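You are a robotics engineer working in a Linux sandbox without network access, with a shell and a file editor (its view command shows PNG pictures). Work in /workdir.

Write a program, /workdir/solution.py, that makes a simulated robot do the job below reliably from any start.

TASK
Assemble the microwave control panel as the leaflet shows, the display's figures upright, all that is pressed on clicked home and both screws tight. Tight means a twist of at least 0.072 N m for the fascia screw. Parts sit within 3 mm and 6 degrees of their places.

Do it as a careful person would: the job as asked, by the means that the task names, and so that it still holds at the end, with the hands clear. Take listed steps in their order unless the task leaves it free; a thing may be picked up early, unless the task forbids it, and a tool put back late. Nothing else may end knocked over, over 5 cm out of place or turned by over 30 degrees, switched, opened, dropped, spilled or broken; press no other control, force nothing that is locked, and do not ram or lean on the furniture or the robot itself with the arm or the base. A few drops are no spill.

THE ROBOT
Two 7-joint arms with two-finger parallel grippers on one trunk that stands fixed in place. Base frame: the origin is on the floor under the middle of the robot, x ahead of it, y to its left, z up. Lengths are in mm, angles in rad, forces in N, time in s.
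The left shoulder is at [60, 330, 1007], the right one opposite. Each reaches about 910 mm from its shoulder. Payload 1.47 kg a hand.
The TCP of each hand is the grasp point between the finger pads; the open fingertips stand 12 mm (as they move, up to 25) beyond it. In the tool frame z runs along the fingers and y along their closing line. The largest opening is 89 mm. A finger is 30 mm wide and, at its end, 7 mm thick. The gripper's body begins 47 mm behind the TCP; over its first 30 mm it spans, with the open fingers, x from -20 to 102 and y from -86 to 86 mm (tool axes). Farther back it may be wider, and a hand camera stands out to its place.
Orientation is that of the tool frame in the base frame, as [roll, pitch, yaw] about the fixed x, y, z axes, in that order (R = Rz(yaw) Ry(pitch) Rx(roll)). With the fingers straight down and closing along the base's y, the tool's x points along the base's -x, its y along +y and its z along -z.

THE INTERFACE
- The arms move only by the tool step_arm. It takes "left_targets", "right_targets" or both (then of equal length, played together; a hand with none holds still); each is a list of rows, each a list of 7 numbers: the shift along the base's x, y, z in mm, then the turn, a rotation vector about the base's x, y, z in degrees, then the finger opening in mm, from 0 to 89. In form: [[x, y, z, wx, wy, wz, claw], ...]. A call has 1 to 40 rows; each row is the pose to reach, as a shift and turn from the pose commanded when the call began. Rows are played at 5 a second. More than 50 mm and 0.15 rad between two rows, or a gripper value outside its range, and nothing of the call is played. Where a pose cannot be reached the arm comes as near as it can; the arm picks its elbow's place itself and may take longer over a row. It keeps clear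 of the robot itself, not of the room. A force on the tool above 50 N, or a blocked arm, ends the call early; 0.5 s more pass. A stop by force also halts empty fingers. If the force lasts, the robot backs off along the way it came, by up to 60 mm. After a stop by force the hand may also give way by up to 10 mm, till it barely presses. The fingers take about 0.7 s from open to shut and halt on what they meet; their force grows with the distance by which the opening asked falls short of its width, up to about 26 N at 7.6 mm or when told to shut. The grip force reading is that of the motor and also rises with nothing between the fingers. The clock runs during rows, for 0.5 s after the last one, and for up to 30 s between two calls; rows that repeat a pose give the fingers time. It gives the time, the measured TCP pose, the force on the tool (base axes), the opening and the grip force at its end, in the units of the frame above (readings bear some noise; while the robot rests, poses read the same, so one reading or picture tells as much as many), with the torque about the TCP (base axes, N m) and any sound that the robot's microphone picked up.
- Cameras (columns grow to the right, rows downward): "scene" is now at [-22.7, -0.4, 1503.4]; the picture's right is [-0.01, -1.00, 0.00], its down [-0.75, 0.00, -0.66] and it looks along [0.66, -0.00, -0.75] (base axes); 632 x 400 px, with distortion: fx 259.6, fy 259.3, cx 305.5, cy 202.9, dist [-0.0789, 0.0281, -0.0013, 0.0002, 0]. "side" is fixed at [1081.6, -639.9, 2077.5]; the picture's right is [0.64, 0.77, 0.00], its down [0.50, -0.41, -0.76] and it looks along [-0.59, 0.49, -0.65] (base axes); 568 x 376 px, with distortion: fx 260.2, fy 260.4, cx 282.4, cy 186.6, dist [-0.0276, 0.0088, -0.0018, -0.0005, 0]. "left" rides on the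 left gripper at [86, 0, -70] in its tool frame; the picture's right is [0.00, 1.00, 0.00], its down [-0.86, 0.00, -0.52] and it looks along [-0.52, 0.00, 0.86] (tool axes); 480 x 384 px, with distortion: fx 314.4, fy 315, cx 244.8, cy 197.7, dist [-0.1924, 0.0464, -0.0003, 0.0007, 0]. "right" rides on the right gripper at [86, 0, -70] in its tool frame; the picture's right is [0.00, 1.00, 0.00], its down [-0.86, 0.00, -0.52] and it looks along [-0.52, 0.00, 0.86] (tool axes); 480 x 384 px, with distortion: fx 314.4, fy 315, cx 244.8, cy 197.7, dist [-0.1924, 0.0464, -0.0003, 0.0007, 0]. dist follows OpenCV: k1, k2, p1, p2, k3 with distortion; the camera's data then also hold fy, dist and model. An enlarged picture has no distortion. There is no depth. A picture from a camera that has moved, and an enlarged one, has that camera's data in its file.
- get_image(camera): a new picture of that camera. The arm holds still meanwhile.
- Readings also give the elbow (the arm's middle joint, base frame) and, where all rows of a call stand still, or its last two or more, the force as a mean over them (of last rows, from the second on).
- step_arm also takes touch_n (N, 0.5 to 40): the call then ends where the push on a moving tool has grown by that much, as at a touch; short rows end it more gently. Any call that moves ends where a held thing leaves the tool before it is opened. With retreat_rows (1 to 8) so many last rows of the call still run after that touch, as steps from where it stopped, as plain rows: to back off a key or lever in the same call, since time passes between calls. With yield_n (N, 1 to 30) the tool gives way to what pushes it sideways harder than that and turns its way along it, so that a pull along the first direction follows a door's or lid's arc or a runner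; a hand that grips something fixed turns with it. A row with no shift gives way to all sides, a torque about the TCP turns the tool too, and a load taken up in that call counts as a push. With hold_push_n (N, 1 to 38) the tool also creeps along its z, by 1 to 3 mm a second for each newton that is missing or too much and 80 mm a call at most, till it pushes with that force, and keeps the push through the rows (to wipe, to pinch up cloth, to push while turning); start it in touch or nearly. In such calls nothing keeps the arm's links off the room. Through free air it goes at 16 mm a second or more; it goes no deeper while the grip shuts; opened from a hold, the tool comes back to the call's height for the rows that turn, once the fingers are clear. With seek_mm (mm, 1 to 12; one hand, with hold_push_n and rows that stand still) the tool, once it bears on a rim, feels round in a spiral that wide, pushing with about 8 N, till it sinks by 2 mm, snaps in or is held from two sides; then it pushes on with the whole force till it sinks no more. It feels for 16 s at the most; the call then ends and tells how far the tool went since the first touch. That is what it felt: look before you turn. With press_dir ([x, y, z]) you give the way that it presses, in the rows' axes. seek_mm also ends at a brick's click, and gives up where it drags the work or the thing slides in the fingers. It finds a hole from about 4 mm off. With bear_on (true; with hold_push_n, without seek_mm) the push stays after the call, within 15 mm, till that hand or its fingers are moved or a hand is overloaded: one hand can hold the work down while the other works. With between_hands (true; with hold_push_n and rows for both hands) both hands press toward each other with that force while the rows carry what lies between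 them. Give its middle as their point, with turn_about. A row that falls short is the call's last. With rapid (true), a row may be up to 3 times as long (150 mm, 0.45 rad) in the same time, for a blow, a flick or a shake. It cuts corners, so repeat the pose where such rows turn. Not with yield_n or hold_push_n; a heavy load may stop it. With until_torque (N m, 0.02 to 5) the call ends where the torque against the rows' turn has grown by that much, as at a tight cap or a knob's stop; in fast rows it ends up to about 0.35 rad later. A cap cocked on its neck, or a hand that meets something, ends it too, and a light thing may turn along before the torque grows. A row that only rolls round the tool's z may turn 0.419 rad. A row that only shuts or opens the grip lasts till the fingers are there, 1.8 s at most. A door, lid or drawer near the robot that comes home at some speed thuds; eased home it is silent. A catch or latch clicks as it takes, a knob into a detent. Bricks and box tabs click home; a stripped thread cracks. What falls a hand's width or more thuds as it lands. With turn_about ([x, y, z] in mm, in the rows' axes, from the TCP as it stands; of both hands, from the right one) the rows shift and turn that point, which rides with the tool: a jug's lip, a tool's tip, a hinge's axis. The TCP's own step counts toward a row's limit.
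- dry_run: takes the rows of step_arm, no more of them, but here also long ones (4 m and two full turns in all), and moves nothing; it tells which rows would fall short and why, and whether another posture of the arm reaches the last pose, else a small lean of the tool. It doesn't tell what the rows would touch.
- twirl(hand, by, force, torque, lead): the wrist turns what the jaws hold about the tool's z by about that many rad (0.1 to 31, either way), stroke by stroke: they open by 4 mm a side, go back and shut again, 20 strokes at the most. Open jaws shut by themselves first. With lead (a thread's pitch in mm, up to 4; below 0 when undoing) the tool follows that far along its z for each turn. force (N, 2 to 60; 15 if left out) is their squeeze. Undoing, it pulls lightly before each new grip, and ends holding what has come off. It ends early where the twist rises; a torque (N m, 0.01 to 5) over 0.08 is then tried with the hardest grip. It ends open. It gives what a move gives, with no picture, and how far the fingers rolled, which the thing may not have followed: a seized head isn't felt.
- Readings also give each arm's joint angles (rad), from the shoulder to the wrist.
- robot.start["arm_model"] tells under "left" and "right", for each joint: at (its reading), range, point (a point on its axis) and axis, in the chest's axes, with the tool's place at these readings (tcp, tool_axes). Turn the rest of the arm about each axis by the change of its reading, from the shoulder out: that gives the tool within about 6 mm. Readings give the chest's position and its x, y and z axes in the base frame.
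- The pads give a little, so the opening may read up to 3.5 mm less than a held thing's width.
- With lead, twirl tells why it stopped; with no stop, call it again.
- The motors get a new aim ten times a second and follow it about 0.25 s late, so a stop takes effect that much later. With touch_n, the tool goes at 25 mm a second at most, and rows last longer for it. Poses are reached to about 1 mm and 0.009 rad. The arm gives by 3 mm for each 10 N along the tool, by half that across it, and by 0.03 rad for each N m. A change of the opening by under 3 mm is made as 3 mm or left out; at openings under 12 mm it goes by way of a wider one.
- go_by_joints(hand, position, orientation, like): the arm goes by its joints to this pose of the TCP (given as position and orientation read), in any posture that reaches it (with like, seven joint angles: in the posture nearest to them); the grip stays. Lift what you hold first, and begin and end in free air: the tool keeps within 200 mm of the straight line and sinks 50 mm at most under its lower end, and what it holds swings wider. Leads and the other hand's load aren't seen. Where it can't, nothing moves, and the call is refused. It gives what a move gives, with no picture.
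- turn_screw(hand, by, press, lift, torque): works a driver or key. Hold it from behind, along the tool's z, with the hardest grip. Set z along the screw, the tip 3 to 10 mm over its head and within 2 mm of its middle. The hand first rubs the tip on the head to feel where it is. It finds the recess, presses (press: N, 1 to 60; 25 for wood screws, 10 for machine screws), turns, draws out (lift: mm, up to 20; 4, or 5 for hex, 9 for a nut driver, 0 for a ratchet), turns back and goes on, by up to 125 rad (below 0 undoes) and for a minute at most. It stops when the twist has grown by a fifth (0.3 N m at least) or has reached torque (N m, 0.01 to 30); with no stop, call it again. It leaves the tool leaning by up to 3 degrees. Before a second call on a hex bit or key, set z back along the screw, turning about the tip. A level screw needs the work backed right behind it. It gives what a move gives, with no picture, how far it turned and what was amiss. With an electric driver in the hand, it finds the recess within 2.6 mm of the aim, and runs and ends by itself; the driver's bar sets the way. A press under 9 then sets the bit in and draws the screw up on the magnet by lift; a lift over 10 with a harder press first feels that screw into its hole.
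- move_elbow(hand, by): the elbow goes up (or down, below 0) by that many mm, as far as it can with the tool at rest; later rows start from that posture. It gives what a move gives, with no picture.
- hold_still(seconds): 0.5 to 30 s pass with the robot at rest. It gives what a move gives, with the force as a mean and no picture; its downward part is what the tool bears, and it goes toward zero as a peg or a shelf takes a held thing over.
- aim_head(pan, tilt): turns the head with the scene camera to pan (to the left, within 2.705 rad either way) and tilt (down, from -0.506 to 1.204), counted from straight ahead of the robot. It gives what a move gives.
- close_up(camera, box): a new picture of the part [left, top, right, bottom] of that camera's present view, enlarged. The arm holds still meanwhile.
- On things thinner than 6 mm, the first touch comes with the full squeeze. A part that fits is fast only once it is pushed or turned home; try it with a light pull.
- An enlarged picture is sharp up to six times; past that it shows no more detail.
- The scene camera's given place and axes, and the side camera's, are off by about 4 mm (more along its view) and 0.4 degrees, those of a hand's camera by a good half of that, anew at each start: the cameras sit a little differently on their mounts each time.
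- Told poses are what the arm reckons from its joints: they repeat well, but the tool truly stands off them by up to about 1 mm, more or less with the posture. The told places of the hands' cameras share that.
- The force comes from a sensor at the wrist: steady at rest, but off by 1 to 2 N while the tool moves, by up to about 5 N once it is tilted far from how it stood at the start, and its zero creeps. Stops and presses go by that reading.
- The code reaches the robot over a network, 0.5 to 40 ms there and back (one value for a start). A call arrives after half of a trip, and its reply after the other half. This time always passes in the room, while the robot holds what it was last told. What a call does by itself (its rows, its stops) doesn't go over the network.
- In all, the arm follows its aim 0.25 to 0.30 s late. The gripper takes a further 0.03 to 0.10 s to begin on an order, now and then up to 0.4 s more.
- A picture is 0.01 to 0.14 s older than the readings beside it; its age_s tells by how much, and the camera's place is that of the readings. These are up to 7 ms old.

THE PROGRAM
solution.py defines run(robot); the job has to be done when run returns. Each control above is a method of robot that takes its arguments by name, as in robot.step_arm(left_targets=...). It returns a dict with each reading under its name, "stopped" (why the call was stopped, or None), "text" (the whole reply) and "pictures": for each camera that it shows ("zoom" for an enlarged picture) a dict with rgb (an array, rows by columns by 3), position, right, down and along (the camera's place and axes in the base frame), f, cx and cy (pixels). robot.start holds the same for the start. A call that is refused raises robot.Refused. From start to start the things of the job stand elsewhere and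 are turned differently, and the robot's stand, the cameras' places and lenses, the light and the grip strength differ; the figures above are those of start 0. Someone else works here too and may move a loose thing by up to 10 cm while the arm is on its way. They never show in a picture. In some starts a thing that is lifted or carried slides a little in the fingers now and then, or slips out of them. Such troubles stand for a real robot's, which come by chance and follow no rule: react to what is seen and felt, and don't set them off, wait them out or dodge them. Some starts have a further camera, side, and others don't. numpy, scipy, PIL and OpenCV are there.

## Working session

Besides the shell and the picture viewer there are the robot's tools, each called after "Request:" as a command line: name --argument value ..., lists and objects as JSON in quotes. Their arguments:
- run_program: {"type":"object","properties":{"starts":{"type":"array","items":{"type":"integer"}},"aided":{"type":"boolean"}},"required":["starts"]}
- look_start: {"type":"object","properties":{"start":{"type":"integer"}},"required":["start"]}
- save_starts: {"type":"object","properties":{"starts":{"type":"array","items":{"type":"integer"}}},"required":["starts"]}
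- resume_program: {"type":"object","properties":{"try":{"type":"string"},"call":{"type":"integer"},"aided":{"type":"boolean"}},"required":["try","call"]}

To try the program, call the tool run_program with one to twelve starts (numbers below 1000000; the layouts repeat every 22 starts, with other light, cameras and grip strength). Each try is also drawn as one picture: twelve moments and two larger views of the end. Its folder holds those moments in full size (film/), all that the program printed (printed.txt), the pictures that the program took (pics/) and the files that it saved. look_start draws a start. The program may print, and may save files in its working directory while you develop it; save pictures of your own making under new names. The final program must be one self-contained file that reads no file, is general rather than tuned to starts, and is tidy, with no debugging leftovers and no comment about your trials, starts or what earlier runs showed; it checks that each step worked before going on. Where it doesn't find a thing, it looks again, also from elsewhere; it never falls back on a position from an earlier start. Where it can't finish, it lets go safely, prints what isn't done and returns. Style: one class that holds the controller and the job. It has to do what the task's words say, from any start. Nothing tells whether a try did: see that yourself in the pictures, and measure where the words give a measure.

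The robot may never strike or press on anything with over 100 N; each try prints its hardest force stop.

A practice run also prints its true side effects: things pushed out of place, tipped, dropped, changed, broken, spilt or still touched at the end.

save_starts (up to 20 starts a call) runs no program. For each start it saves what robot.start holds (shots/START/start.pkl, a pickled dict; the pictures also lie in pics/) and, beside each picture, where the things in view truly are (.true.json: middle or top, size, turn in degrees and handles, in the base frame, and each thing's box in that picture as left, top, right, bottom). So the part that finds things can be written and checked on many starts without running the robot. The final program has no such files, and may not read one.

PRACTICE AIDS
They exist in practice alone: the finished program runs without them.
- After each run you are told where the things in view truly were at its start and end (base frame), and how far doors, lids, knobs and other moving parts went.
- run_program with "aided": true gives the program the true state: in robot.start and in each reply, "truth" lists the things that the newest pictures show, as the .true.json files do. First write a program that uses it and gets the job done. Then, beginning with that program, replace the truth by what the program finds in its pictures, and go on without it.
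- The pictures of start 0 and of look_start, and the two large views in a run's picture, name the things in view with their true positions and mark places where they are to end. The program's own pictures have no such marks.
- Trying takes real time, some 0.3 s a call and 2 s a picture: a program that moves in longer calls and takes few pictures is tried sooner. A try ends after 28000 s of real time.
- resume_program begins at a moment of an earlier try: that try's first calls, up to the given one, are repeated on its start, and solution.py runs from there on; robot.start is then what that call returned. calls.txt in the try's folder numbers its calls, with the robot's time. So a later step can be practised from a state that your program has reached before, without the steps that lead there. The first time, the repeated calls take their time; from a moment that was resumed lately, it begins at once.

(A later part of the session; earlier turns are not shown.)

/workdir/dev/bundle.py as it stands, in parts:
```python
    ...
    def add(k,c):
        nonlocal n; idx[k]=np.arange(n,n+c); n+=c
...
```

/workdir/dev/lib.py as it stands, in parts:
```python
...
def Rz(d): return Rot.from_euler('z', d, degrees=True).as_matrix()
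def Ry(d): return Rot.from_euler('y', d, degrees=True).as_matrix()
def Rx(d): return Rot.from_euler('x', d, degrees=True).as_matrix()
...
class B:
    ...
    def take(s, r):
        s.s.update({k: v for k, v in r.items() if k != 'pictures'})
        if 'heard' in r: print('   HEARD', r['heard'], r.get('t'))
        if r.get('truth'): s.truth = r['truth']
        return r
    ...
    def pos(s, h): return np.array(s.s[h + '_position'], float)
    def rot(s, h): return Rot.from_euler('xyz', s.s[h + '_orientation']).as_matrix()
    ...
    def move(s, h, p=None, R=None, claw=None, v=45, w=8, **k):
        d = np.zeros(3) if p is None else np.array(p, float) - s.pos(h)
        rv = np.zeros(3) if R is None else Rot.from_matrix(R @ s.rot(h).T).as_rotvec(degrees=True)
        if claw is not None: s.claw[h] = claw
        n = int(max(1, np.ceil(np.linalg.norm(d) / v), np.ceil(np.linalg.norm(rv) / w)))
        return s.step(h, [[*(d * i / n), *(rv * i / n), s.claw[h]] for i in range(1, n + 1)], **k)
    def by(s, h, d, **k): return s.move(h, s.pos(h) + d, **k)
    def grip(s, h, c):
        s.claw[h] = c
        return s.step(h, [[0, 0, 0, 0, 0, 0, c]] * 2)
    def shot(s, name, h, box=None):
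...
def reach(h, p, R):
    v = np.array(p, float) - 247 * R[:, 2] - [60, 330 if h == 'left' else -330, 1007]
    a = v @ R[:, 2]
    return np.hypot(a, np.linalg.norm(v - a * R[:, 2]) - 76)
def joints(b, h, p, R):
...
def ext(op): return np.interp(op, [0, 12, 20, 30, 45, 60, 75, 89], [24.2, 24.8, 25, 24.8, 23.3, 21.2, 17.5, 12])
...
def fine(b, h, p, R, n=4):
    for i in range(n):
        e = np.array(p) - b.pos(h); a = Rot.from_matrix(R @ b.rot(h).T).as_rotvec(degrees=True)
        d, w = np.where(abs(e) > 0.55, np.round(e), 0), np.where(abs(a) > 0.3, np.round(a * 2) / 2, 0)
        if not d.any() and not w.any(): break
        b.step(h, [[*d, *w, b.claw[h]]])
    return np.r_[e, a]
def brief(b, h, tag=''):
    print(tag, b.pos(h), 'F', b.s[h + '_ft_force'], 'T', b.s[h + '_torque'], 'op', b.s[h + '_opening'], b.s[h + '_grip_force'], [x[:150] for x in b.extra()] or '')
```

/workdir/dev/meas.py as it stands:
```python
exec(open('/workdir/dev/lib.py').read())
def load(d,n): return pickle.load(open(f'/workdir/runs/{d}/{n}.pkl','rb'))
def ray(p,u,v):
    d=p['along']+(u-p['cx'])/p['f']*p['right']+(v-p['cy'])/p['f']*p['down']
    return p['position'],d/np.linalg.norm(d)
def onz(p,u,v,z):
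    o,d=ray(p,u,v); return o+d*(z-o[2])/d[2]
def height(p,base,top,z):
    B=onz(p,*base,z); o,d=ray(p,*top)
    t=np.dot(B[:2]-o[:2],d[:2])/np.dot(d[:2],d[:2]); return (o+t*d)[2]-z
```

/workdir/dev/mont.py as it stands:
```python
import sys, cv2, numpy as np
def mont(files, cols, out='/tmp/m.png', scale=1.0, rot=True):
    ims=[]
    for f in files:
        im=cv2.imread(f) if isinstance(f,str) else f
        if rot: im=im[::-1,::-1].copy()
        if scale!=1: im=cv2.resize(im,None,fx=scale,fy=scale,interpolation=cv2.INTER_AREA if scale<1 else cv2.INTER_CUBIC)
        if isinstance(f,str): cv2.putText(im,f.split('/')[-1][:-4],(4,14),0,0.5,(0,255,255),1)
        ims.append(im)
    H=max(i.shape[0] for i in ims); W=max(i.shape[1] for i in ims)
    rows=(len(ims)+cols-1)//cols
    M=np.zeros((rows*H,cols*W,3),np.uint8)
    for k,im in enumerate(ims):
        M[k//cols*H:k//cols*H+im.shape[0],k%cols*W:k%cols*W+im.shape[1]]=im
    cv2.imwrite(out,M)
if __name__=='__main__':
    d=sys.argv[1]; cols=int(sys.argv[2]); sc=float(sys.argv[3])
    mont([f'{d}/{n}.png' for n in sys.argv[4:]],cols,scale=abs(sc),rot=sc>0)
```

View /workdir/start0/pics/000_scene.png

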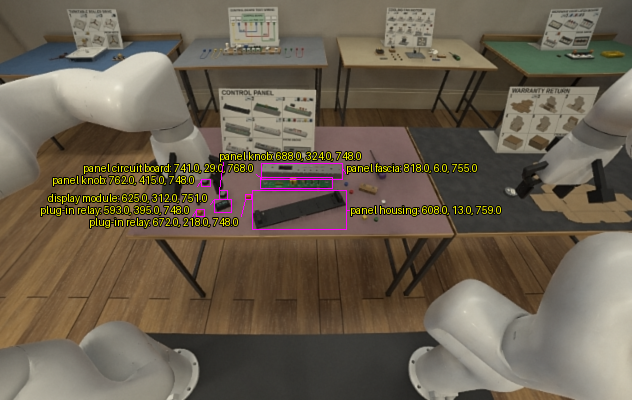

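```bash
cd /workdir; cat dev/bundle.py; cat dev/e9.py; ls runs/005_start2 runs/005_start0 runs/010_start2 runs/004_start0 runs/003_start0 runs/001_start0; ls shots/2 shots/2/pics; python3 -c "
import json;d=json.load(open('shots/2/pics/000_side.true.json')) if __import__('os').path.exists('shots/2/pics/000_side.true.json') else json.load(open('shots/2/pics/000_scene.true.json'))
for t in (d if isinstance(d,list) else d.get('things',d)): print(t)"
```

```text
exec(open('/workdir/dev/meas.py').read()); exec(open('/workdir/dev/vis.py').read())
import glob, sys
from scipy.optimize import least_squares
DIM=dict(hb=10,hp=39.,hhole=2.3,hpu=158,pinu=138,pinv=14,pinr=2,pint=22,pintr=1.1,posta=6.5,postb=22.5,
 bt=1.6,bhr=2.5,shr=3,sht=35.6,shtr=2.2,str=2.6,stt=33.6,sttr=1.7,sv=-12,dha=15.2,dhb=1.7,dht=7.6,rha=5.2,rhb=1.7,rht=6.6,r1=30,r2=68,rv=11,du=-70,dv=0,bzu=103,bzv=12,bzr=2.2,bzt=6.6,tu=-12,tv=9,ta=13,tb=10,tt=19.6,
 ft=29.5,fsr=2.75,fkr=4.2,fbr=3.75,fwa=29,fwb=13,fbv=11,fba=8,fbb=1.6,
 da=28,db=12,dh=23,ra=10,rb=7,rh=17,zr=7,zh=14,zd=1.2,kr=15,kh=17,kc=12,ur=8,uh=12,sr=4.5,sh=25.5,sb=23,ss=2.4,sp=18,ka=35,kb=16,kz=17)
def shape(n,d,eye):
    g=type('o',(),d)
    if n=='housing':
        S=[(0,0,176,36,0,g.hb)]+[(s*158,0,8.5,24.5,g.hb,g.hp-1.5) for s in(-1,1)]
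        E=[rect(0,0,176,36,g.hb,60,20),rect(0,0,176,36,0,60,20),uprights(0,0,176,36,1,g.hb-1,3)]
        for s in(-1,1): E+=[ring(s*g.hpu,0,g.hhole,g.hp),ring(s*g.pinu,g.pinv,g.pintr,g.pint,10),flanks(s*g.pinu,g.pinv,g.pinr,13,19,eye),rect(s*158,0,g.posta,g.postb,g.hp,4,10)]
    elif n=='board':
        S=[(0,0,146,22,0,g.bt),(g.tu,g.tv,g.ta,g.tb,0,g.tt)]; E=[rect(0,0,146,22,g.bt,60,12),rect(g.tu,g.tv,g.ta,g.tb,g.tt,6,6)]
        for s in(-1,1):
            S+=[(s*126,0,6,6,0,9.6),(s*126,0,g.shr,0,0,g.sht-1.5)]
            E+=[ring(s*138,14,g.bhr,g.bt),ring(s*126,0,g.shtr,g.sht),flanks(s*126,0,g.shr,12,32,eye)]
        for u in(-13,13,39,65,91):
            S+=[(u,g.sv,5,5,0,5.6),(u,g.sv,g.str,0,0,g.stt-1.5)]; E+=[ring(u,g.sv,g.sttr,g.stt,10),flanks(u,g.sv,g.str,9,30,eye)]
        E+=[rect(g.du,g.dv,g.dha,g.dhb,g.dht,10,2),rect(g.r1,g.rv,g.rha,g.rhb,g.rht,5,2),rect(g.r2,g.rv,g.rha,g.rhb,g.rht,5,2),ring(g.bzu,g.bzv,g.bzr,g.bzt,12)]
    elif n=='fascia':
        S=[(0,0,170,28,0,g.ft)]; E=[rect(0,0,170,28,g.ft,60,14),rect(-70,0,g.fwa,g.fwb,g.ft,14,8)]
        for s in(-1,1): E+=[ring(s*158,0,g.fsr,g.ft),ring(s*126,0,g.fkr,g.ft)]
        for u in(-13,13,39,65,91): E+=[ring(u,-12,g.fbr,g.ft),rect(u,g.fbv,g.fba,g.fbb,g.ft,4,1)]
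    elif n in('display','relay'):
        a,b,h=(g.da,g.db,g.dh) if n=='display' else (g.ra,g.rb,g.rh)
        S=[(0,0,a,b,0,h)]; E=[rect(0,0,a,b,h,20,14),rect(0,0,a,b,0,20,14),uprights(0,0,a,b,0,h,10)]
    elif n in('buzzer','knob','button'):
        r,h={'buzzer':(g.zr,g.zh),'knob':(g.kr,g.kh),'button':(g.ur,g.uh)}[n]
        S=[(0,0,r,0,0,h)]; E=[ring(0,0,r,h,40),ring(0,0,r,0,40),flanks(0,0,r,0,h,eye,8)]
        if n=='buzzer': E+=[ring(0,0,g.zd,h)]
        if n=='knob': E+=[ring(0,0,g.kc,h,40)]
    elif n=='block':
        S=[(0,0,g.ka,g.kb,0,g.kz)]; E=[rect(0,0,g.ka,g.kb,g.kz,20,10)]
        for s in(-1,1):
            S+=[(s*g.sp,0,g.sr,0,g.sb,g.sh-1),(s*g.sp,0,g.ss,0,0,g.sb+1)]
            E+=[ring(s*g.sp,0,g.sr,g.sh-1,24),ring(s*g.sp,0,g.sr,g.sb,24),flanks(s*g.sp,0,g.ss,g.kz,g.sb,eye,4)]
    return np.vstack(E),S
def camof(p,m):
    A=np.array([p['right'],p['down'],p['along']]); A=Rot.from_matrix(A).as_matrix()
    return dict(C=p['position']+A.T@m[:3],A=Rot.from_rotvec(m[3:6]/200).as_matrix()@A,f=p['f']*(1+m[6]/200),cx=p['cx'],cy=p['cy'])
def init(D):
    th=pickle.load(open(f'/workdir/runs/{D}/things.pkl','rb')); P={}
    for n,k,z in[('housing','housing',740),('board','board',750),('fascia','panel fascia',740),('display','module',740),('relay','relay',740),('buzzer','buzzer',740),('knob','knob',740),('button','red panel button',740)]:
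        t=sorted([t for t in th if t['name'].endswith(k)],key=lambda t:t['centre'][0])[0]; P[n]=np.array([*t['centre'][:2],z,t['yaw']],float)
    sc=[t for t in th if t['name'].endswith('screw')]
    if len(sc)==2: P['block']=np.array([*np.mean([t['centre'][:2] for t in sc],0),740,sc[0]['yaw']])
    V=[]
    for f in sorted(glob.glob(f'/workdir/runs/{D}/v*.pkl')):
        p=pickle.load(open(f,'rb')); p['n']=f[:-4].split('_')[-1]; p['img']=cv2.GaussianBlur(p['rgb'].astype(np.float32),(0,0),1.0); p['file']=f
        p['k']=np.zeros(3); p['o']=p['n']+p['hand'][0]; V.append(p)
    V=[p for p in V if p['n'] in P]
    return {p['o']:P[p['n']].copy() for p in V},V
def measure(p,m,pose,d,wmm):
    cam=camof(p,m); cam['C']=cam['C']+p['k']; R=Rz(pose[3]); eye=R.T@(cam['C']-pose[:3])
    E,S=shape(p['n'],d,eye); W=E[:,:3]@R.T+pose[:3]; uv=project(cam,W); t=project(cam,W+0.1*E[:,3:]@R.T)-uv
    L=np.linalg.norm(t,axis=1); nrm=(t/L[:,None])[:,::-1]*(-1,1); sc=cam['f']/np.linalg.norm(eye-E[:,:3],axis=1)
    ok=~hidden(E[:,:3],eye,S)&(uv>6).all(1)&(uv<(474,378)).all(1)&(L>0.02*sc)
    s,g=probe(p['img'],uv,nrm,wmm*np.median(sc[ok]),1)
    ok&=g>0.7
    p['m']=(ok,(uv+s[:,None]*nrm)[ok],nrm[ok],sc[ok],np.minimum(g[ok]/5,1)); p['eye']=eye; p['uv']=uv
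def resid(p,m,pose,d,k):
    cam=camof(p,m); cam['C']=cam['C']+k; ok,q,n,sc,w=p['m']
    E=shape(p['n'],d,p['eye'])[0][ok]
    return ((project(cam,E[:,:3]@Rz(pose[3]).T+pose[:3])-q)*n).sum(1)/sc
def solve(P,V,M,d,free,wmm,sk,sig):
    for p in V: measure(p,M[p['hand']],P[p['o']],d,wmm)
    idx={}; n=0
    def add(k,c):
        nonlocal n; idx[k]=np.arange(n,n+c); n+=c
    for h in M: add(h,7)
    for k in P: add(k,4)
    for k in free: add(k,1)
    for i in range(len(V)): add(i,3)
    for it in range(3):
        H=np.eye(n)*1e-3; G=np.zeros(n)
        for i,p in enumerate(V):
            m,po,k=M[p['hand']],P[p['o']],p['k']; r=resid(p,m,po,d,k); J=[]; I=[]; e=1e-3
            for j in range(7): J.append(resid(p,m+e*np.eye(7)[j],po,d,k)); I.append(idx[p['hand']][j])
            for j in range(4): J.append(resid(p,m,po+e*np.eye(4)[j],d,k)); I.append(idx[p['o']][j])
            for j in range(3): J.append(resid(p,m,po,d,k+e*np.eye(3)[j])); I.append(idx[i][j])
            for q in free:
                if q in USE[p['n']]: J.append(resid(p,m,po,{**d,q:d[q]+e},k)); I.append(idx[q][0])
            J=(np.array(J)-r).T/e; w=p['m'][4]/(1+(r/sig)**2)**2/0.3**2; I=np.array(I); p['r']=r
            H[np.ix_(I,I)]+=J.T@(J*w[:,None]); G[I]+=J.T@(w*r)
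            H[idx[i],idx[i]]+=1/sk**2; G[idx[i]]+=k/sk**2
        for h in M: s=np.array([2,2,2,1,1,1,1.]); H[idx[h],idx[h]]+=1/s**2; G[idx[h]]+=M[h]/s**2
        for k in P: H[idx[k][2],idx[k][2]]+=1; G[idx[k][2]]+=(P[k][2]-(750 if k[:5]=='board' else 740))
        for q in free: H[idx[q],idx[q]]+=1/4; G[idx[q]]+=(d[q]-DIM[q])/4
        x=-np.linalg.solve(H,G)
        for h in M: M[h]=M[h]+x[idx[h]]
        for k in P: P[k]=P[k]+x[idx[k]]
        for q in free: d[q]+=x[idx[q][0]]
        for i,p in enumerate(V): p['k']=p['k']+x[idx[i]]
USE={}
for n in 'housing board fascia display relay buzzer knob button block'.split():
    e=np.array([50.,60,200]); E0=shape(n,DIM,e)[0]; USE[n]={q for q in DIM if np.abs(shape(n,{**DIM,q:DIM[q]+.1},e)[0]-E0).max()>1e-6}
def draw(p):
    im=p['rgb'][:,:,::-1].copy(); ok=p['m'][0]
    for q,r in zip(p['uv'][ok],p['r']): cv2.circle(im,tuple((q*16).astype(int)),14,(0,255,0) if abs(r)<0.2 else (0,0,255),-1,cv2.LINE_AA,4)
    return im
if __name__=='__main__':
    D=sys.argv[1]; P,V=init(D); M={h:np.zeros(7) for h in('left','right')}; d=dict(DIM)
    for w,sig in[(4,2),(3,1.5),(2,1)]: solve(P,V,M,d,[],w,0.1,sig)
    for w,sig in[(2.5,1),(2,.7),(1.5,.5),(1,.4),(.7,.3),(.6,.25)]: solve(P,V,M,d,[k for k in DIM if k not in('bt','ft')],w,0.3,sig)
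    print(M); print(P); print({k:round(float(v),2) for k,v in d.items()})
    print(np.std([p['k'] for p in V],0),np.abs([p['k'] for p in V]).max(0),np.median([np.median(abs(p['r'])) for p in V]))
    pickle.dump((P,V,M,d),open(f'/tmp/{D}.pkl','wb'))
def run(robot):
    b = B(robot); h = 'left'; Z = [[0, 0, 0, 0, 0, 0, 0]]
    b.by(h, [0, 0, -22], v=2, touch_n=3); brief(b, h, 'touch')
    b.step(h, Z * 15, hold_push_n=28, yield_n=1); brief(b, h, 28)
    b.take(robot.hold_still(seconds=1)); brief(b, h, 'still')
    b.step(h, Z * 2); brief(b, h, 'zero')
    b.step(h, Z * 2); brief(b, h, 'zero')
    b.step(h, Z * 12, hold_push_n=2, yield_n=1); brief(b, h, 2)
    b.step(h, Z * 2); brief(b, h, 'zero')
    b.grip(h, 26); brief(b, h, 'open')
    for i in range(3): b.by(h, [0, 0, 2]); brief(b, h, 'up')
    b.by(h, [0, 0, 54]); brief(b, h, 'up')
runs/001_start0:
calls.txt
film
film.png
pics
printed.txt
solution.py
z0.png
z1.png
z2.png
z3.png
z4.png
z5.png
z6.png
z7.png

runs/003_start0:
L0.pkl
L0.png
L1.pkl
L1.png
R0.pkl
R0.png
board.pkl
board.png
board0.pkl
board0.png
board1.pkl
board1.png
board2.pkl
board2.png
board3.pkl
board3.png
button.pkl
button.png
buzzer.pkl
buzzer.png
calls.txt
display.pkl
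display.png
fascia.pkl
fascia.png
fascia0.pkl
fascia0.png
fascia1.pkl
fascia1.png
fascia2.pkl
fascia2.png
fascia3.pkl
fascia3.png
film
film.png
housing.pkl
housing.png
housing0.pkl
housing0.png
housing1.pkl
housing1.png
housing2.pkl
housing2.png
housing3.pkl
housing3.png
knob.pkl
knob.png
pics
printed.txt
relay.pkl
relay.png
screw.pkl
screw.png
solution.py

runs/004_start0:
L0.pkl
L0.png
R0.pkl
R0.png
board0.pkl
board0.png
board1.pkl
board1.png
board2.pkl
board2.png
board3.pkl
board3.png
boardo0.pkl
boardo0.png
boardo1.pkl
boardo1.png
boardo2.pkl
boardo2.png
boardo3.pkl
boardo3.png
calls.txt
fascia0.pkl
fascia0.png
fascia1.pkl
fascia1.png
fascia2.pkl
fascia2.png
fascia3.pkl
fascia3.png
fasciao0.pkl
fasciao0.png
fasciao1.pkl
fasciao1.png
fasciao2.pkl
fasciao2.png
fasciao3.pkl
fasciao3.png
film
film.png
housing0.pkl
housing0.png
housing1.pkl
housing1.png
housing2.pkl
housing2.png
housing3.pkl
housing3.png
housingo0.pkl
housingo0.png
housingo1.pkl
housingo1.png
housingo2.pkl
housingo2.png
housingo3.pkl
housingo3.png
leaf.pkl
leaf.png
pics
printed.txt
solution.py

runs/005_start0:
calls.txt
film
film.png
ovL.pkl
ovL.png
ovR.pkl
ovR.png
pics
printed.txt
solution.py
things.pkl
v000_left_display.pkl
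v000_left_display.png
v001_left_display.pkl
v001_left_display.png
v002_left_display.pkl
v002_left_display.png
v003_left_display.pkl
v003_left_display.png
v004_left_display.pkl
v004_left_display.png
v005_left_display.pkl
v005_left_display.png
v006_left_display.pkl
v006_left_display.png
v007_left_display.pkl
v007_left_display.png
v008_left_relay.pkl
v008_left_relay.png
v009_left_relay.pkl
v009_left_relay.png
v010_left_relay.pkl
v010_left_relay.png
v011_left_relay.pkl
v011_left_relay.png
v012_left_buzzer.pkl
v012_left_buzzer.png
v013_left_buzzer.pkl
v013_left_buzzer.png
v014_left_buzzer.pkl
v014_left_buzzer.png
v015_left_buzzer.pkl
v015_left_buzzer.png
v016_left_knob.pkl
v016_left_knob.png
v017_left_knob.pkl
v017_left_knob.png
v018_left_knob.pkl
v018_left_knob.png
v019_left_knob.pkl
v019_left_knob.png
v020_left_housing.pkl
v020_left_housing.png
v021_left_housing.pkl
v021_left_housing.png
v022_left_housing.pkl
v022_left_housing.png
v023_left_housing.pkl
v023_left_housing.png
v024_left_housing.pkl
v024_left_housing.png
v025_left_housing.pkl
v025_left_housing.png
v026_left_housing.pkl
v026_left_housing.png
v027_left_housing.pkl
v027_left_housing.png
v028_left_board.pkl
v028_left_board.png
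v029_left_board.pkl
v029_left_board.png
v030_left_board.pkl
v030_left_board.png

runs/005_start2:
calls.txt
film
film.png
ovL.pkl
ovL.png
ovR.pkl
ovR.png
pics
printed.txt
solution.py
things.pkl
v000_left_display.pkl
v000_left_display.png
v001_left_display.pkl
v001_left_display.png
v002_left_display.pkl
v002_left_display.png
v003_left_display.pkl
v003_left_display.png
v004_left_display.pkl
v004_left_display.png
v005_left_display.pkl
v005_left_display.png
v006_left_display.pkl
v006_left_display.png
v007_left_display.pkl
v007_left_display.png
v008_left_relay.pkl
v008_left_relay.png
v009_left_relay.pkl
v009_left_relay.png
v010_left_relay.pkl
v010_left_relay.png
v011_left_relay.pkl
v011_left_relay.png
v012_left_buzzer.pkl
v012_left_buzzer.png
v013_left_buzzer.pkl
v013_left_buzzer.png
v014_left_buzzer.pkl
v014_left_buzzer.png
v015_left_buzzer.pkl
v015_left_buzzer.png
v016_left_knob.pkl
v016_left_knob.png
v017_left_knob.pkl
v017_left_knob.png
v018_left_knob.pkl
v018_left_knob.png
v019_left_knob.pkl
v019_left_knob.png
v020_left_housing.pkl
v020_left_housing.png
v021_left_housing.pkl
v021_left_housing.png
v022_left_housing.pkl
v022_left_housing.png
v023_left_housing.pkl
v023_left_housing.png
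v024_left_housing.pkl
v024_left_housing.png
v025_left_housing.pkl
v025_left_housing.png
v026_left_housing.pkl
v026_left_housing.png
v027_left_housing.pkl
v027_left_housing.png
v028_left_board.pkl
v028_left_board.png
v029_left_board.pkl
v029_left_board.png
v030_left_board.pkl
v030_left_board.png
v031_left_board.pkl
v031_left_board.png
v032_left_board.pkl
v032_left_board.png
v033_left_board.pkl
v033_left_board.png
v034_left_board.pkl
v034_left_board.png
v035_left_board.pkl
v035_left_board.png
v036_left_board.pkl
v036_left_board.png
v037_left_board.pkl
v037_left_board.png
v038_left_board.pkl
v038_left_board.png
v039_left_fascia.pkl
v039_left_fascia.png
v040_left_fascia.pkl
v040_left_fascia.png
v041_left_fascia.pkl
v041_left_fascia.png
v042_left_fascia.pkl
v042_left_fascia.png
v043_right_button.pkl
v043_right_button.png
v044_right_button.pkl
v044_right_button.png
v045_right_button.pkl
v045_right_button.png
v046_right_button.pkl
v046_right_button.png
v047_right_block.pkl
v047_right_block.png
v048_right_block.pkl
v048_right_block.png
v049_right_block.pkl
v049_right_block.png
v050_right_block.pkl
v050_right_block.png
v051_right_block.pkl
v051_right_block.png
v052_right_block.pkl
v052_right_block.png
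v053_right_housing.pkl
v053_right_housing.png
v054_right_housing.pkl
v054_right_housing.png
v055_right_housing.pkl
v055_right_housing.png
v056_right_housing.pkl
v056_right_housing.png
v057_right_housing.pkl
v057_right_housing.png
v058_right_housing.pkl
v058_right_housing.png
v059_right_housing.pkl
v059_right_housing.png
v060_right_housing.pkl
v060_right_housing.png
v061_right_board.pkl
v061_right_board.png
v062_right_board.pkl
v062_right_board.png
v063_right_board.pkl
v063_right_board.png
v064_right_board.pkl
v064_right_board.png
v065_right_board.pkl
v065_right_board.png
v066_right_board.pkl
v066_right_board.png
v067_right_board.pkl
v067_right_board.png
v068_right_fascia.pkl
v068_right_fascia.png
v069_right_fascia.pkl
v069_right_fascia.png
v070_right_fascia.pkl
v070_right_fascia.png
v071_right_fascia.pkl
v071_right_fascia.png
v072_right_fascia.pkl
v072_right_fascia.png
v073_right_fascia.pkl
v073_right_fascia.png

runs/010_start2:
board_held.pkl
board_held.png
board_hover.pkl
board_hover.png
board_side0.pkl
board_side0.png
board_side1.pkl
board_side1.png
board_side2.pkl
board_side2.png
buzzer_done.pkl
buzzer_done.png
buzzer_held.pkl
buzzer_held.png
buzzer_hover.pkl
buzzer_hover.png
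calls.txt
display_done.pkl
display_done.png
display_held.pkl
display_held.png
display_hover.pkl
display_hover.png
film
film.png
pics
printed.txt
relay_done.pkl
relay_done.png
relay_held.pkl
relay_held.png
relay_hover.pkl
relay_hover.png
solution.py
shots/2:
pics
start.pkl

shots/2/pics:
000_left.json
000_left.png
000_left.true.json
000_right.json
000_right.png
000_right.true.json
000_scene.json
000_scene.png
000_scene.true.json
000_side.json
000_side.png
000_side.true.json
{'name': 'panel housing', 'centre': [600.0, 32.0, 759.0], 'size': [352.0, 72.0, 39.0], 'yaw': -97.0, 'tilt': 0, 'foot_top_z': [740.0, 779.0], 'box': [154, 249, 205, 292]}
{'name': 'panel circuit board', 'centre': [718.0, 21.0, 768.0], 'size': [292.0, 44.0, 36.0], 'yaw': -87.0, 'tilt': 0, 'foot_top_z': [750.0, 785.0], 'box': [136, 268, 183, 297]}
{'name': 'panel fascia', 'centre': [824.0, -54.0, 755.0], 'size': [340.0, 56.0, 30.0], 'yaw': -93.0, 'tilt': 0, 'foot_top_z': [740.0, 769.0], 'box': [107, 267, 158, 311]}
{'name': 'display module', 'centre': [612.0, 343.0, 751.0], 'size': [56.0, 24.0, 23.0], 'yaw': -100.0, 'tilt': 0, 'foot_top_z': [740.0, 763.0], 'box': [214, 292, 226, 303]}
{'name': 'plug-in relay', 'centre': [732.0, 205.0, 748.0], 'size': [20.0, 14.0, 17.0], 'yaw': -79.0, 'tilt': 0, 'foot_top_z': [740.0, 757.0], 'box': [179, 298, 185, 304]}
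{'name': 'plug-in relay', 'centre': [568.0, 387.0, 748.0], 'size': [20.0, 14.0, 17.0], 'yaw': -124.0, 'tilt': 0, 'foot_top_z': [740.0, 757.0]}
{'name': 'buzzer', 'centre': [678.0, 403.0, 747.0], 'size': [14.0, 14.0, 14.0], 'yaw': -108.0, 'tilt': 0, 'foot_top_z': [740.0, 754.0]}
{'name': 'blue panel button', 'centre': [549.0, -196.0, 746.0], 'size': [16.0, 16.0, 12.0], 'yaw': -95.0, 'tilt': 0, 'foot_top_z': [740.0, 752.0]}
{'name': 'yellow panel button', 'centre': [611.0, -200.0, 746.0], 'size': [16.0, 16.0, 12.0], 'yaw': -116.0, 'tilt': 0, 'foot_top_z': [740.0, 752.0]}
{'name': 'white panel button', 'centre': [664.0, -299.0, 746.0], 'size': [16.0, 16.0, 12.0], 'yaw': -104.0, 'tilt': 0, 'foot_top_z': [740.0, 752.0]}
{'name': 'red panel button', 'centre': [653.0, -212.0, 746.0], 'size': [16.0, 16.0, 12.0], 'yaw': -93.0, 'tilt': 0, 'foot_top_z': [740.0, 752.0]}
{'name': 'green panel button', 'centre': [592.0, -274.0, 746.0], 'size': [16.0, 16.0, 12.0], 'yaw': -109.0, 'tilt': 0, 'foot_top_z': [740.0, 752.0]}
{'name': 'panel knob', 'centre': [676.0, 345.0, 748.0], 'size': [30.0, 30.0, 17.0], 'yaw': -118.0, 'tilt': 0, 'foot_top_z': [740.0, 757.0], 'box': [208, 303, 215, 311]}
{'name': 'panel knob', 'centre': [744.0, 299.0, 748.0], 'size': [30.0, 30.0, 17.0], 'yaw': -100.0, 'tilt': 0, 'foot_top_z': [740.0, 757.0], 'box': [190, 308, 197, 316]}
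{'name': 'fascia screw', 'centre': [704.0, -194.0, 757.0], 'size': [9.0, 9.0, 18.0], 'yaw': -75.0, 'tilt': 0, 'foot_top_z': [748.0, 766.0]}
{'name': 'fascia screw', 'centre': [713.0, -229.0, 757.0], 'size': [9.0, 9.0, 18.0], 'yaw': -75.0, 'tilt': 0, 'foot_top_z': [748.0, 766.0]}
```

View /workdir/runs/004_start0/leaf.png

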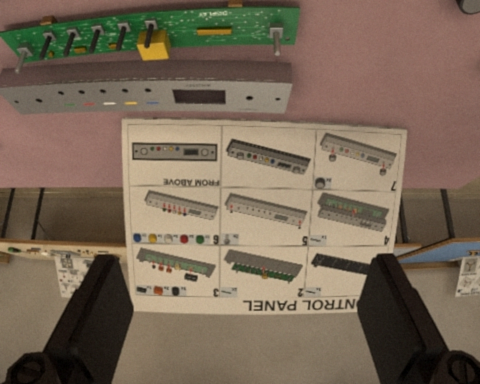

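```bash
cd /workdir; python3 - <<'E'
import sys; sys.path.insert(0,'dev')
from mont import mont
mont(['runs/005_start2/ovL.png','runs/005_start2/ovR.png','runs/005_start0/ovL.png','runs/005_start0/ovR.png'],2,scale=1.5,rot=False)
E
cat dev/e5.py | head -60
```

```text
def run(robot):
    b = B(robot); h = 'left'
    R = pose(180); P = np.array([613, 343, 762.])
    joints(b, h, [613, 343, 830], R)
    p = b.zoom_at('z', h, P, 4); box = p['box']
    g = lambda p: cv2.GaussianBlur(cv2.cvtColor(p['rgb'], cv2.COLOR_RGB2GRAY).astype(np.float32), (0, 0), 1.5)
    ref = g(p); W = np.eye(2, 3, dtype=np.float32)
    def uv(p):
        c = P - p['position']; return np.array([c @ p['right'], c @ p['down']]) / (c @ p['along']) * p['f'] + [p['cx'], p['cy']]
    uv0 = uv(p); sc = p['f'] / np.linalg.norm(P - p['position']); p0 = b.pos(h); cmd = np.zeros(3); q0 = np.array(b.s['left_joint angles'])
    seq = [[0, .25, 0]] * 8 + [[0, -.25, 0]] * 8 + [[.25, 0, 0]] * 8 + [[-.25, 0, 0]] * 8 + ['h', 'h']
    for d in seq:
        if d == 'h': b.take(robot.hold_still(seconds=3))
        else: b.step(h, [[*d, 0, 0, 0, 89]]); cmd += d
        p = b.shot('z', h, box)
        _, W = cv2.findTransformECC(ref, g(p), W, cv2.MOTION_EUCLIDEAN)
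        seen = (W @ np.r_[uv0, 1] - uv0) / sc
        print(cmd[:2], 'told', b.pos(h) - p0, 'pred', (uv(p) - uv0) / sc, 'seen', seen, ((np.array(b.s['left_joint angles']) - q0) * 1000).round().astype(int))
```

View /tmp/m.png

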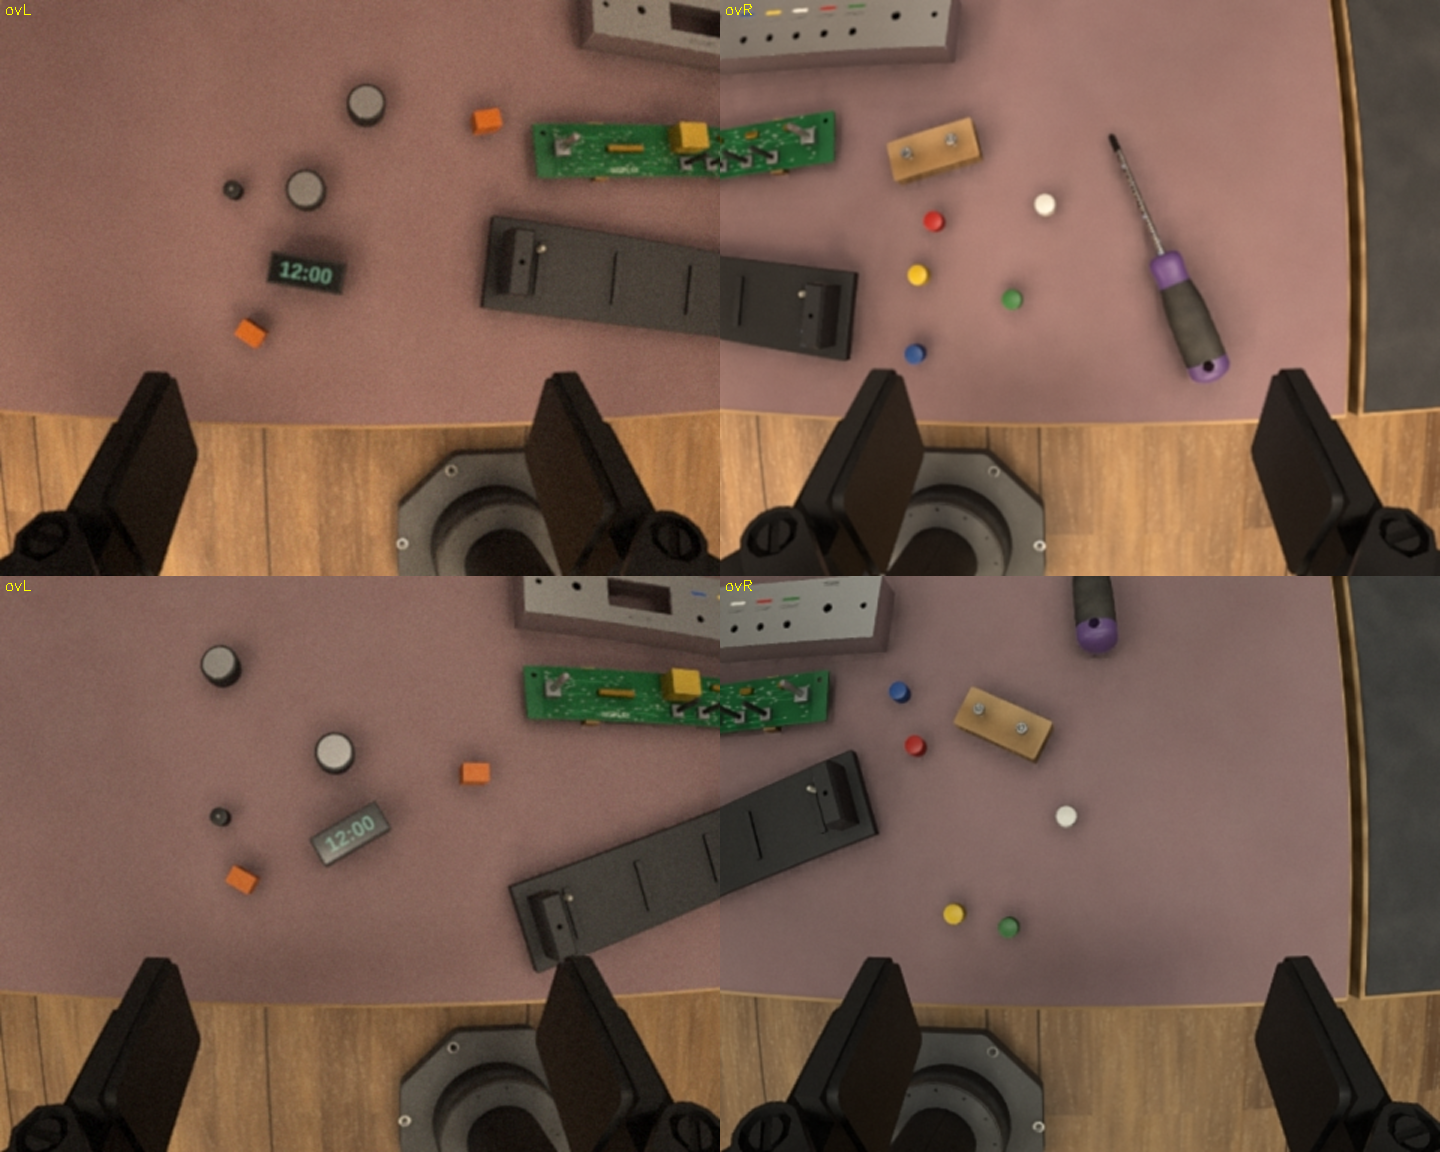

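```bash
cd /workdir; cat dev/meas.py | head -30; time python3 dev/bundle.py 005_start2; python3 - <<'E'
import json,glob
names=set()
for f in glob.glob('/workdir/shots/*/pics/*.true.json'):
    d=json.load(open(f))
    for t in (d if isinstance(d,list) else d.get('things',d)): names.add(t['name'])
print(names)
E
tail -5 runs/010_start2/calls.txt
```

```text
exec(open('/workdir/dev/lib.py').read())
def load(d,n): return pickle.load(open(f'/workdir/runs/{d}/{n}.pkl','rb'))
def ray(p,u,v):
    d=p['along']+(u-p['cx'])/p['f']*p['right']+(v-p['cy'])/p['f']*p['down']
    return p['position'],d/np.linalg.norm(d)
def onz(p,u,v,z):
    o,d=ray(p,u,v); return o+d*(z-o[2])/d[2]
def height(p,base,top,z):
    B=onz(p,*base,z); o,d=ray(p,*top)
    t=np.dot(B[:2]-o[:2],d[:2])/np.dot(d[:2],d[:2]); return (o+t*d)[2]-z
{'left': array([ 1.04, -0.24, -1.81,  0.2 , -0.94, -0.36,  0.08]), 'right': array([-0.21,  1.06,  1.65, -0.59, -0.16, -0.23, -2.19])}
{'displayl': array([613.46, 342.96, 740.46, -99.89]), 'relayl': array([ 568.79,  387.28,  740.38, -123.69]), 'buzzerl': array([679.31, 401.93, 741.13,  -7.86]), 'knobl': array([677.42, 344.4 , 740.59, -85.86]), 'housingl': array([600.83,  32.08, 743.3 , -97.11]), 'boardl': array([718.55,  21.13, 750.96, -86.73]), 'fascial': array([825.14, -54.83, 741.35, -93.21]), 'buttonr': array([ 654.56, -211.07,  741.45,  499.17]), 'blockr': array([ 709.98, -210.74,  740.29,  -75.27]), 'housingr': array([601.28,  33.06, 743.65, -96.96]), 'boardr': array([718.91,  22.69, 752.45, -86.6 ]), 'fasciar': array([826.05, -52.48, 742.35, -93.07])}
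{'hb': 7.82, 'hp': 35.87, 'hhole': 2.09, 'hpu': 158.04, 'pinu': 138.01, 'pinv': 13.96, 'pinr': 2.09, 'pint': 20.24, 'pintr': 2.12, 'posta': 6.44, 'postb': 22.43, 'bt': 1.6, 'bhr': 2.26, 'shr': 2.97, 'sht': 35.25, 'shtr': 1.96, 'str': 2.38, 'stt': 33.19, 'sttr': 2.3, 'sv': -12.0, 'dha': 15.83, 'dhb': 1.94, 'dht': 6.08, 'rha': 5.26, 'rhb': 1.79, 'rht': 7.01, 'r1': 30.85, 'r2': 68.58, 'rv': 10.97, 'du': -69.89, 'dv': -0.23, 'bzu': 103.28, 'bzv': 11.99, 'bzr': 2.17, 'bzt': 6.76, 'tu': -11.17, 'tv': 8.35, 'ta': 12.91, 'tb': 10.35, 'tt': 19.24, 'ft': 29.5, 'fsr': 2.56, 'fkr': 3.94, 'fbr': 3.46, 'fwa': 29.11, 'fwb': 13.11, 'fbv': 11.18, 'fba': 7.92, 'fbb': 1.5, 'da': 27.9, 'db': 11.91, 'dh': 22.6, 'ra': 9.91, 'rb': 6.91, 'rh': 16.48, 'zr': 6.9, 'zh': 13.44, 'zd': 1.22, 'kr': 14.82, 'kh': 16.59, 'kc': 12.44, 'ur': 7.37, 'uh': 11.44, 'sr': 3.77, 'sh': 26.81, 'sb': 22.46, 'ss': 2.55, 'sp': 18.05, 'ka': 34.93, 'kb': 15.87, 'kz': 17.4}
[0.25 0.25 0.18] [0.66 0.56 0.53] 0.06504994146495803
{'panel circuit board', 'buzzer', 'blue panel button', 'purple screwdriver', 'panel housing', 'white panel button', 'panel knob', 'display module', 'green panel button', 'fascia screw', 'yellow panel button', 'red panel button', 'panel fascia', 'plug-in relay'}
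126 134.5 s step_arm
127 135.3 s step_arm
128 137.3 s step_arm
129 139.0 s step_arm
130 139.1 s get_image
real	0m38.850s
user	0m38.320s
sys	0m0.492s
```

```bash
cd /workdir; python3 dev/mont.py runs/005_start2 3 -1 v047_right_block v048_right_block v049_right_block v050_right_block v051_right_block v052_right_block v039_left_fascia v041_left_fascia v070_right_fascia
```

```text
(no output)
```

View /tmp/m.png

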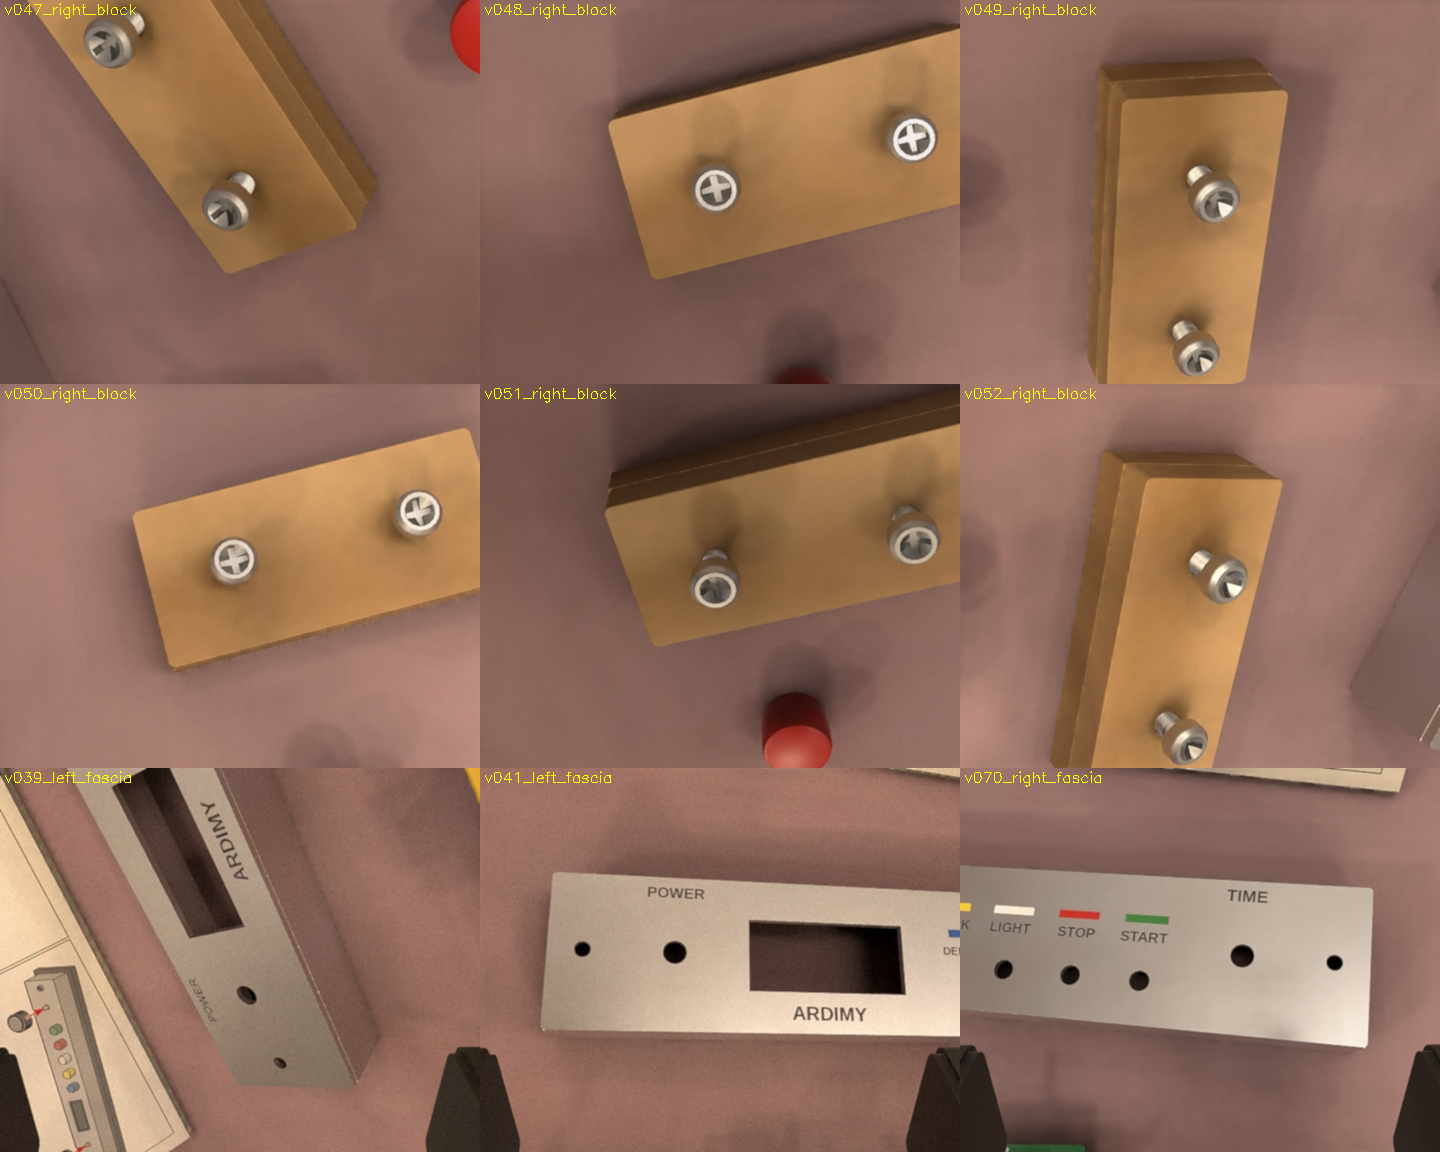

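```bash
cd /workdir; python3 - <<'E'
import json,glob
for s in range(11):
  seen={}
  for f in glob.glob(f'/workdir/shots/{s}/pics/*.true.json'):
    d=json.load(open(f))
    for t in (d if isinstance(d,list) else d.get('things',d)):
        if 'driver' in t['name']: seen[t['name']]={k:v for k,v in t.items() if k!='box'}
  print(s,seen)
E
cat >> dev/lib.py <<'E'
def both(b, goal, v=30, w=5, **k):
    d = {h: (np.array(p, float) - b.pos(h), Rot.from_matrix(R @ b.rot(h).T).as_rotvec(degrees=True)) for h, (p, R) in goal.items()}
    n = int(max(1, *[max(np.ceil(np.linalg.norm(x) / v), np.ceil(np.linalg.norm(r) / w)) for x, r in d.values()]))
    return b.take(b.r.step_arm(**{h + '_targets': [[float(q) for q in (*(x * i / n), *(r * i / n), b.claw[h])] for i in range(1, n + 1)] for h, (x, r) in d.items()}, **k))
def ftool(h, P, yaw, u, roll, lean, z, op=56):
    sg = 1 if h == 'left' else -1
    R = Rz(yaw) @ Rx(roll) @ Ry(-sg * lean) @ np.array([[sg, 0, 0], [0, -sg, 0], [0, 0, -1.]])
    return np.array(P, float) + Rz(yaw) @ [u, 0, z] - ext(op) * R[:, 2], R
E
cat > dev/e10.py <<'E'
def run(robot):
    b = B(robot); HS = ('left', 'right')
    F = {'left': ([825.14, -54.83, 741.35], -93.21), 'right': ([826.05, -52.48, 742.35], -93.07)}
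    H = {'left': ([600.83, 32.08, 743.3], -97.11), 'right': ([601.28, 33.06, 743.65], -96.96)}
    U = {'left': -130, 'right': 130}; roll, lean = 14, 25
    for h in HS:
        p, R = ftool(h, *F[h], U[h], roll, lean, 17); print(h, p, R[:, 2], R[:, 0], reach(h, p, R), reach(h, p + [0, 0, 50], R))
    b.by('left', [0, 100, 80])
    for h in HS[::-1]:
        p, R = ftool(h, *F[h], U[h], roll, lean, 17)
        joints(b, h, p - 60 * R[:, 2], R); b.grip(h, 70); print(fine(b, h, p - 60 * R[:, 2], R), b.s[h + '_joint angles'])
        b.move(h, p, R, v=10, touch_n=4); brief(b, h, 'down')
    for h in HS: b.shot(h + '0', h)
    b.claw = {h: 0 for h in HS}
    b.take(robot.step_arm(left_targets=[[0] * 7] * 2, right_targets=[[0] * 7] * 2))
    for h in HS: brief(b, h, 'shut'); b.shot(h + '1', h)
    both(b, {h: (b.pos(h) + [-15, 0, 45], b.rot(h)) for h in HS}, v=10)
    for h in HS: brief(b, h, 'up'); b.shot(h + '2', h)
E
cat dev/lib.py dev/e10.py > solution.py
```

```text
0 {}
1 {'purple screwdriver': {'name': 'purple screwdriver', 'centre': [615.0, -378.0, 755.0], 'size': [204.0, 34.0, 31.0], 'yaw': 14.0, 'tilt': 0, 'foot_top_z': [740.0, 771.0], 'handles': [[560.0, -392.0, 755.0]]}}
2 {}
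3 {}
4 {}
5 {}
6 {}
7 {}
8 {}
9 {}
10 {}
```

Request:
resume_program --try "010_start2" --call 130 --aided true

```text
start 2: the program ran to its end; ended at 159 s after 15 calls; force stops 0; side effects: cp fascia is still touched; picture: runs/014_start2/film.png
truly, at the start (base frame, mm): panel housing middle [600.0, 32.0, 759.0], turned -97.0 degrees; panel circuit board middle [718.0, 21.0, 768.0], turned -87.0 degrees; panel fascia middle [824.0, -54.0, 755.0], turned -93.0 degrees; display module middle [612.0, 343.0, 751.0], turned -100.0 degrees; plug-in relay middle [732.0, 205.0, 748.0], turned -79.0 degrees; plug-in relay middle [568.0, 387.0, 748.0], turned -124.0 degrees; buzzer middle [678.0, 403.0, 747.0], turned -108.0 degrees; blue panel button middle [549.0, -196.0, 746.0], turned -95.0 degrees; yellow panel button middle [611.0, -200.0, 746.0], turned -116.0 degrees; white panel button middle [664.0, -299.0, 746.0], turned -104.0 degrees; red panel button middle [653.0, -212.0, 746.0], turned -93.0 degrees; green panel button middle [592.0, -274.0, 746.0], turned -109.0 degrees; panel knob middle [676.0, 345.0, 748.0], turned -118.0 degrees; panel knob middle [744.0, 299.0, 748.0], turned -100.0 degrees; fascia screw middle [704.0, -194.0, 757.0], turned -75.0 degrees; fascia screw middle [713.0, -229.0, 757.0], turned -75.0 degrees
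truly, at the end (base frame, mm): panel housing middle [600.0, 32.0, 759.0], turned -97.0 degrees; panel circuit board middle [600.0, 32.0, 774.0], turned -97.0 degrees; panel fascia middle [813.0, -56.0, 780.0], turned -94.0 degrees; display module middle [609.0, 101.0, 769.0], turned -97.0 degrees; plug-in relay middle [732.0, 205.0, 748.0], turned -79.0 degrees; plug-in relay middle [607.0, 1.0, 767.0], turned -97.0 degrees; buzzer middle [599.0, -72.0, 765.0], turned -114.0 degrees; blue panel button middle [549.0, -196.0, 746.0], turned -95.0 degrees; yellow panel button middle [611.0, -200.0, 746.0], turned -116.0 degrees; red panel button middle [653.0, -212.0, 746.0], turned -93.0 degrees; green panel button middle [592.0, -274.0, 746.0], turned -109.0 degrees; panel knob middle [676.0, 345.0, 748.0], turned -118.0 degrees; panel knob middle [744.0, 299.0, 748.0], turned -100.0 degrees; fascia screw middle [704.0, -194.0, 757.0], turned -75.0 degrees; fascia screw middle [713.0, -229.0, 757.0], turned -75.0 degrees; fascia screw block middle [708.0, -211.0, 748.0], turned -75.0 degrees
left [828.17  84.41 777.49] [ 0.2  -0.43 -0.88] [-0.15 -0.9   0.41] 660.8097272285719 660.3144181813442
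right [ 813.83 -191.22  778.49] [ 0.24  0.41 -0.88] [-0.05  0.91  0.41] 622.6073886246401 622.2212425222655
[-0.06 -0.14 -0.45 -0.1   0.21  0.07] [0.047, 0.958, 0.017, 1.108, 0.534, 0.857, -1.827]
down [ 814.1 -191.6  778.4] F [0.1, 0.0, 0.7] T [-0.07, 0.04, -0.03] op 69.9 0.0 
[-0.24 -0.03  0.15 -0.07  0.12  0.11] [0.176, 1.237, 0.019, 0.616, 0.45, 1.038, -1.686]
down [819.5 101.4 810.3] F [-0.9, 0.3, 0.6] T [0.0, -0.11, 0.04] op 69.9 0.0 ['left hand out of reach, approached as far as the arm can: row 3 (row 3: the arm is stretched; short by 8.0 mm and 0.0 rad)']
shut [819.7 100.9 810.7] F [-1.1, 0.2, 0.4] T [0.0, -0.15, 0.06] op 0.0 15.4 
shut [ 814.  -191.5  778.8] F [0.2, -0.1, 1.0] T [0.12, 0.1, -0.14] op 59.1 26.9 ['taken']
up [804.1 100.9 854.8] F [-1.1, 0.7, 0.1] T [-0.07, -0.14, 0.04] op 0.0 14.8 
up [ 798.5 -191.1  823.2] F [0.7, -0.2, 0.0] T [0.03, 0.12, -0.03] op 57.3 22.5 ['taken']
```

```bash
cd /workdir; python3 dev/mont.py runs/014_start2 3 -1 left0 left1 left2 right0 right1 right2
```

```text
(no output)
```

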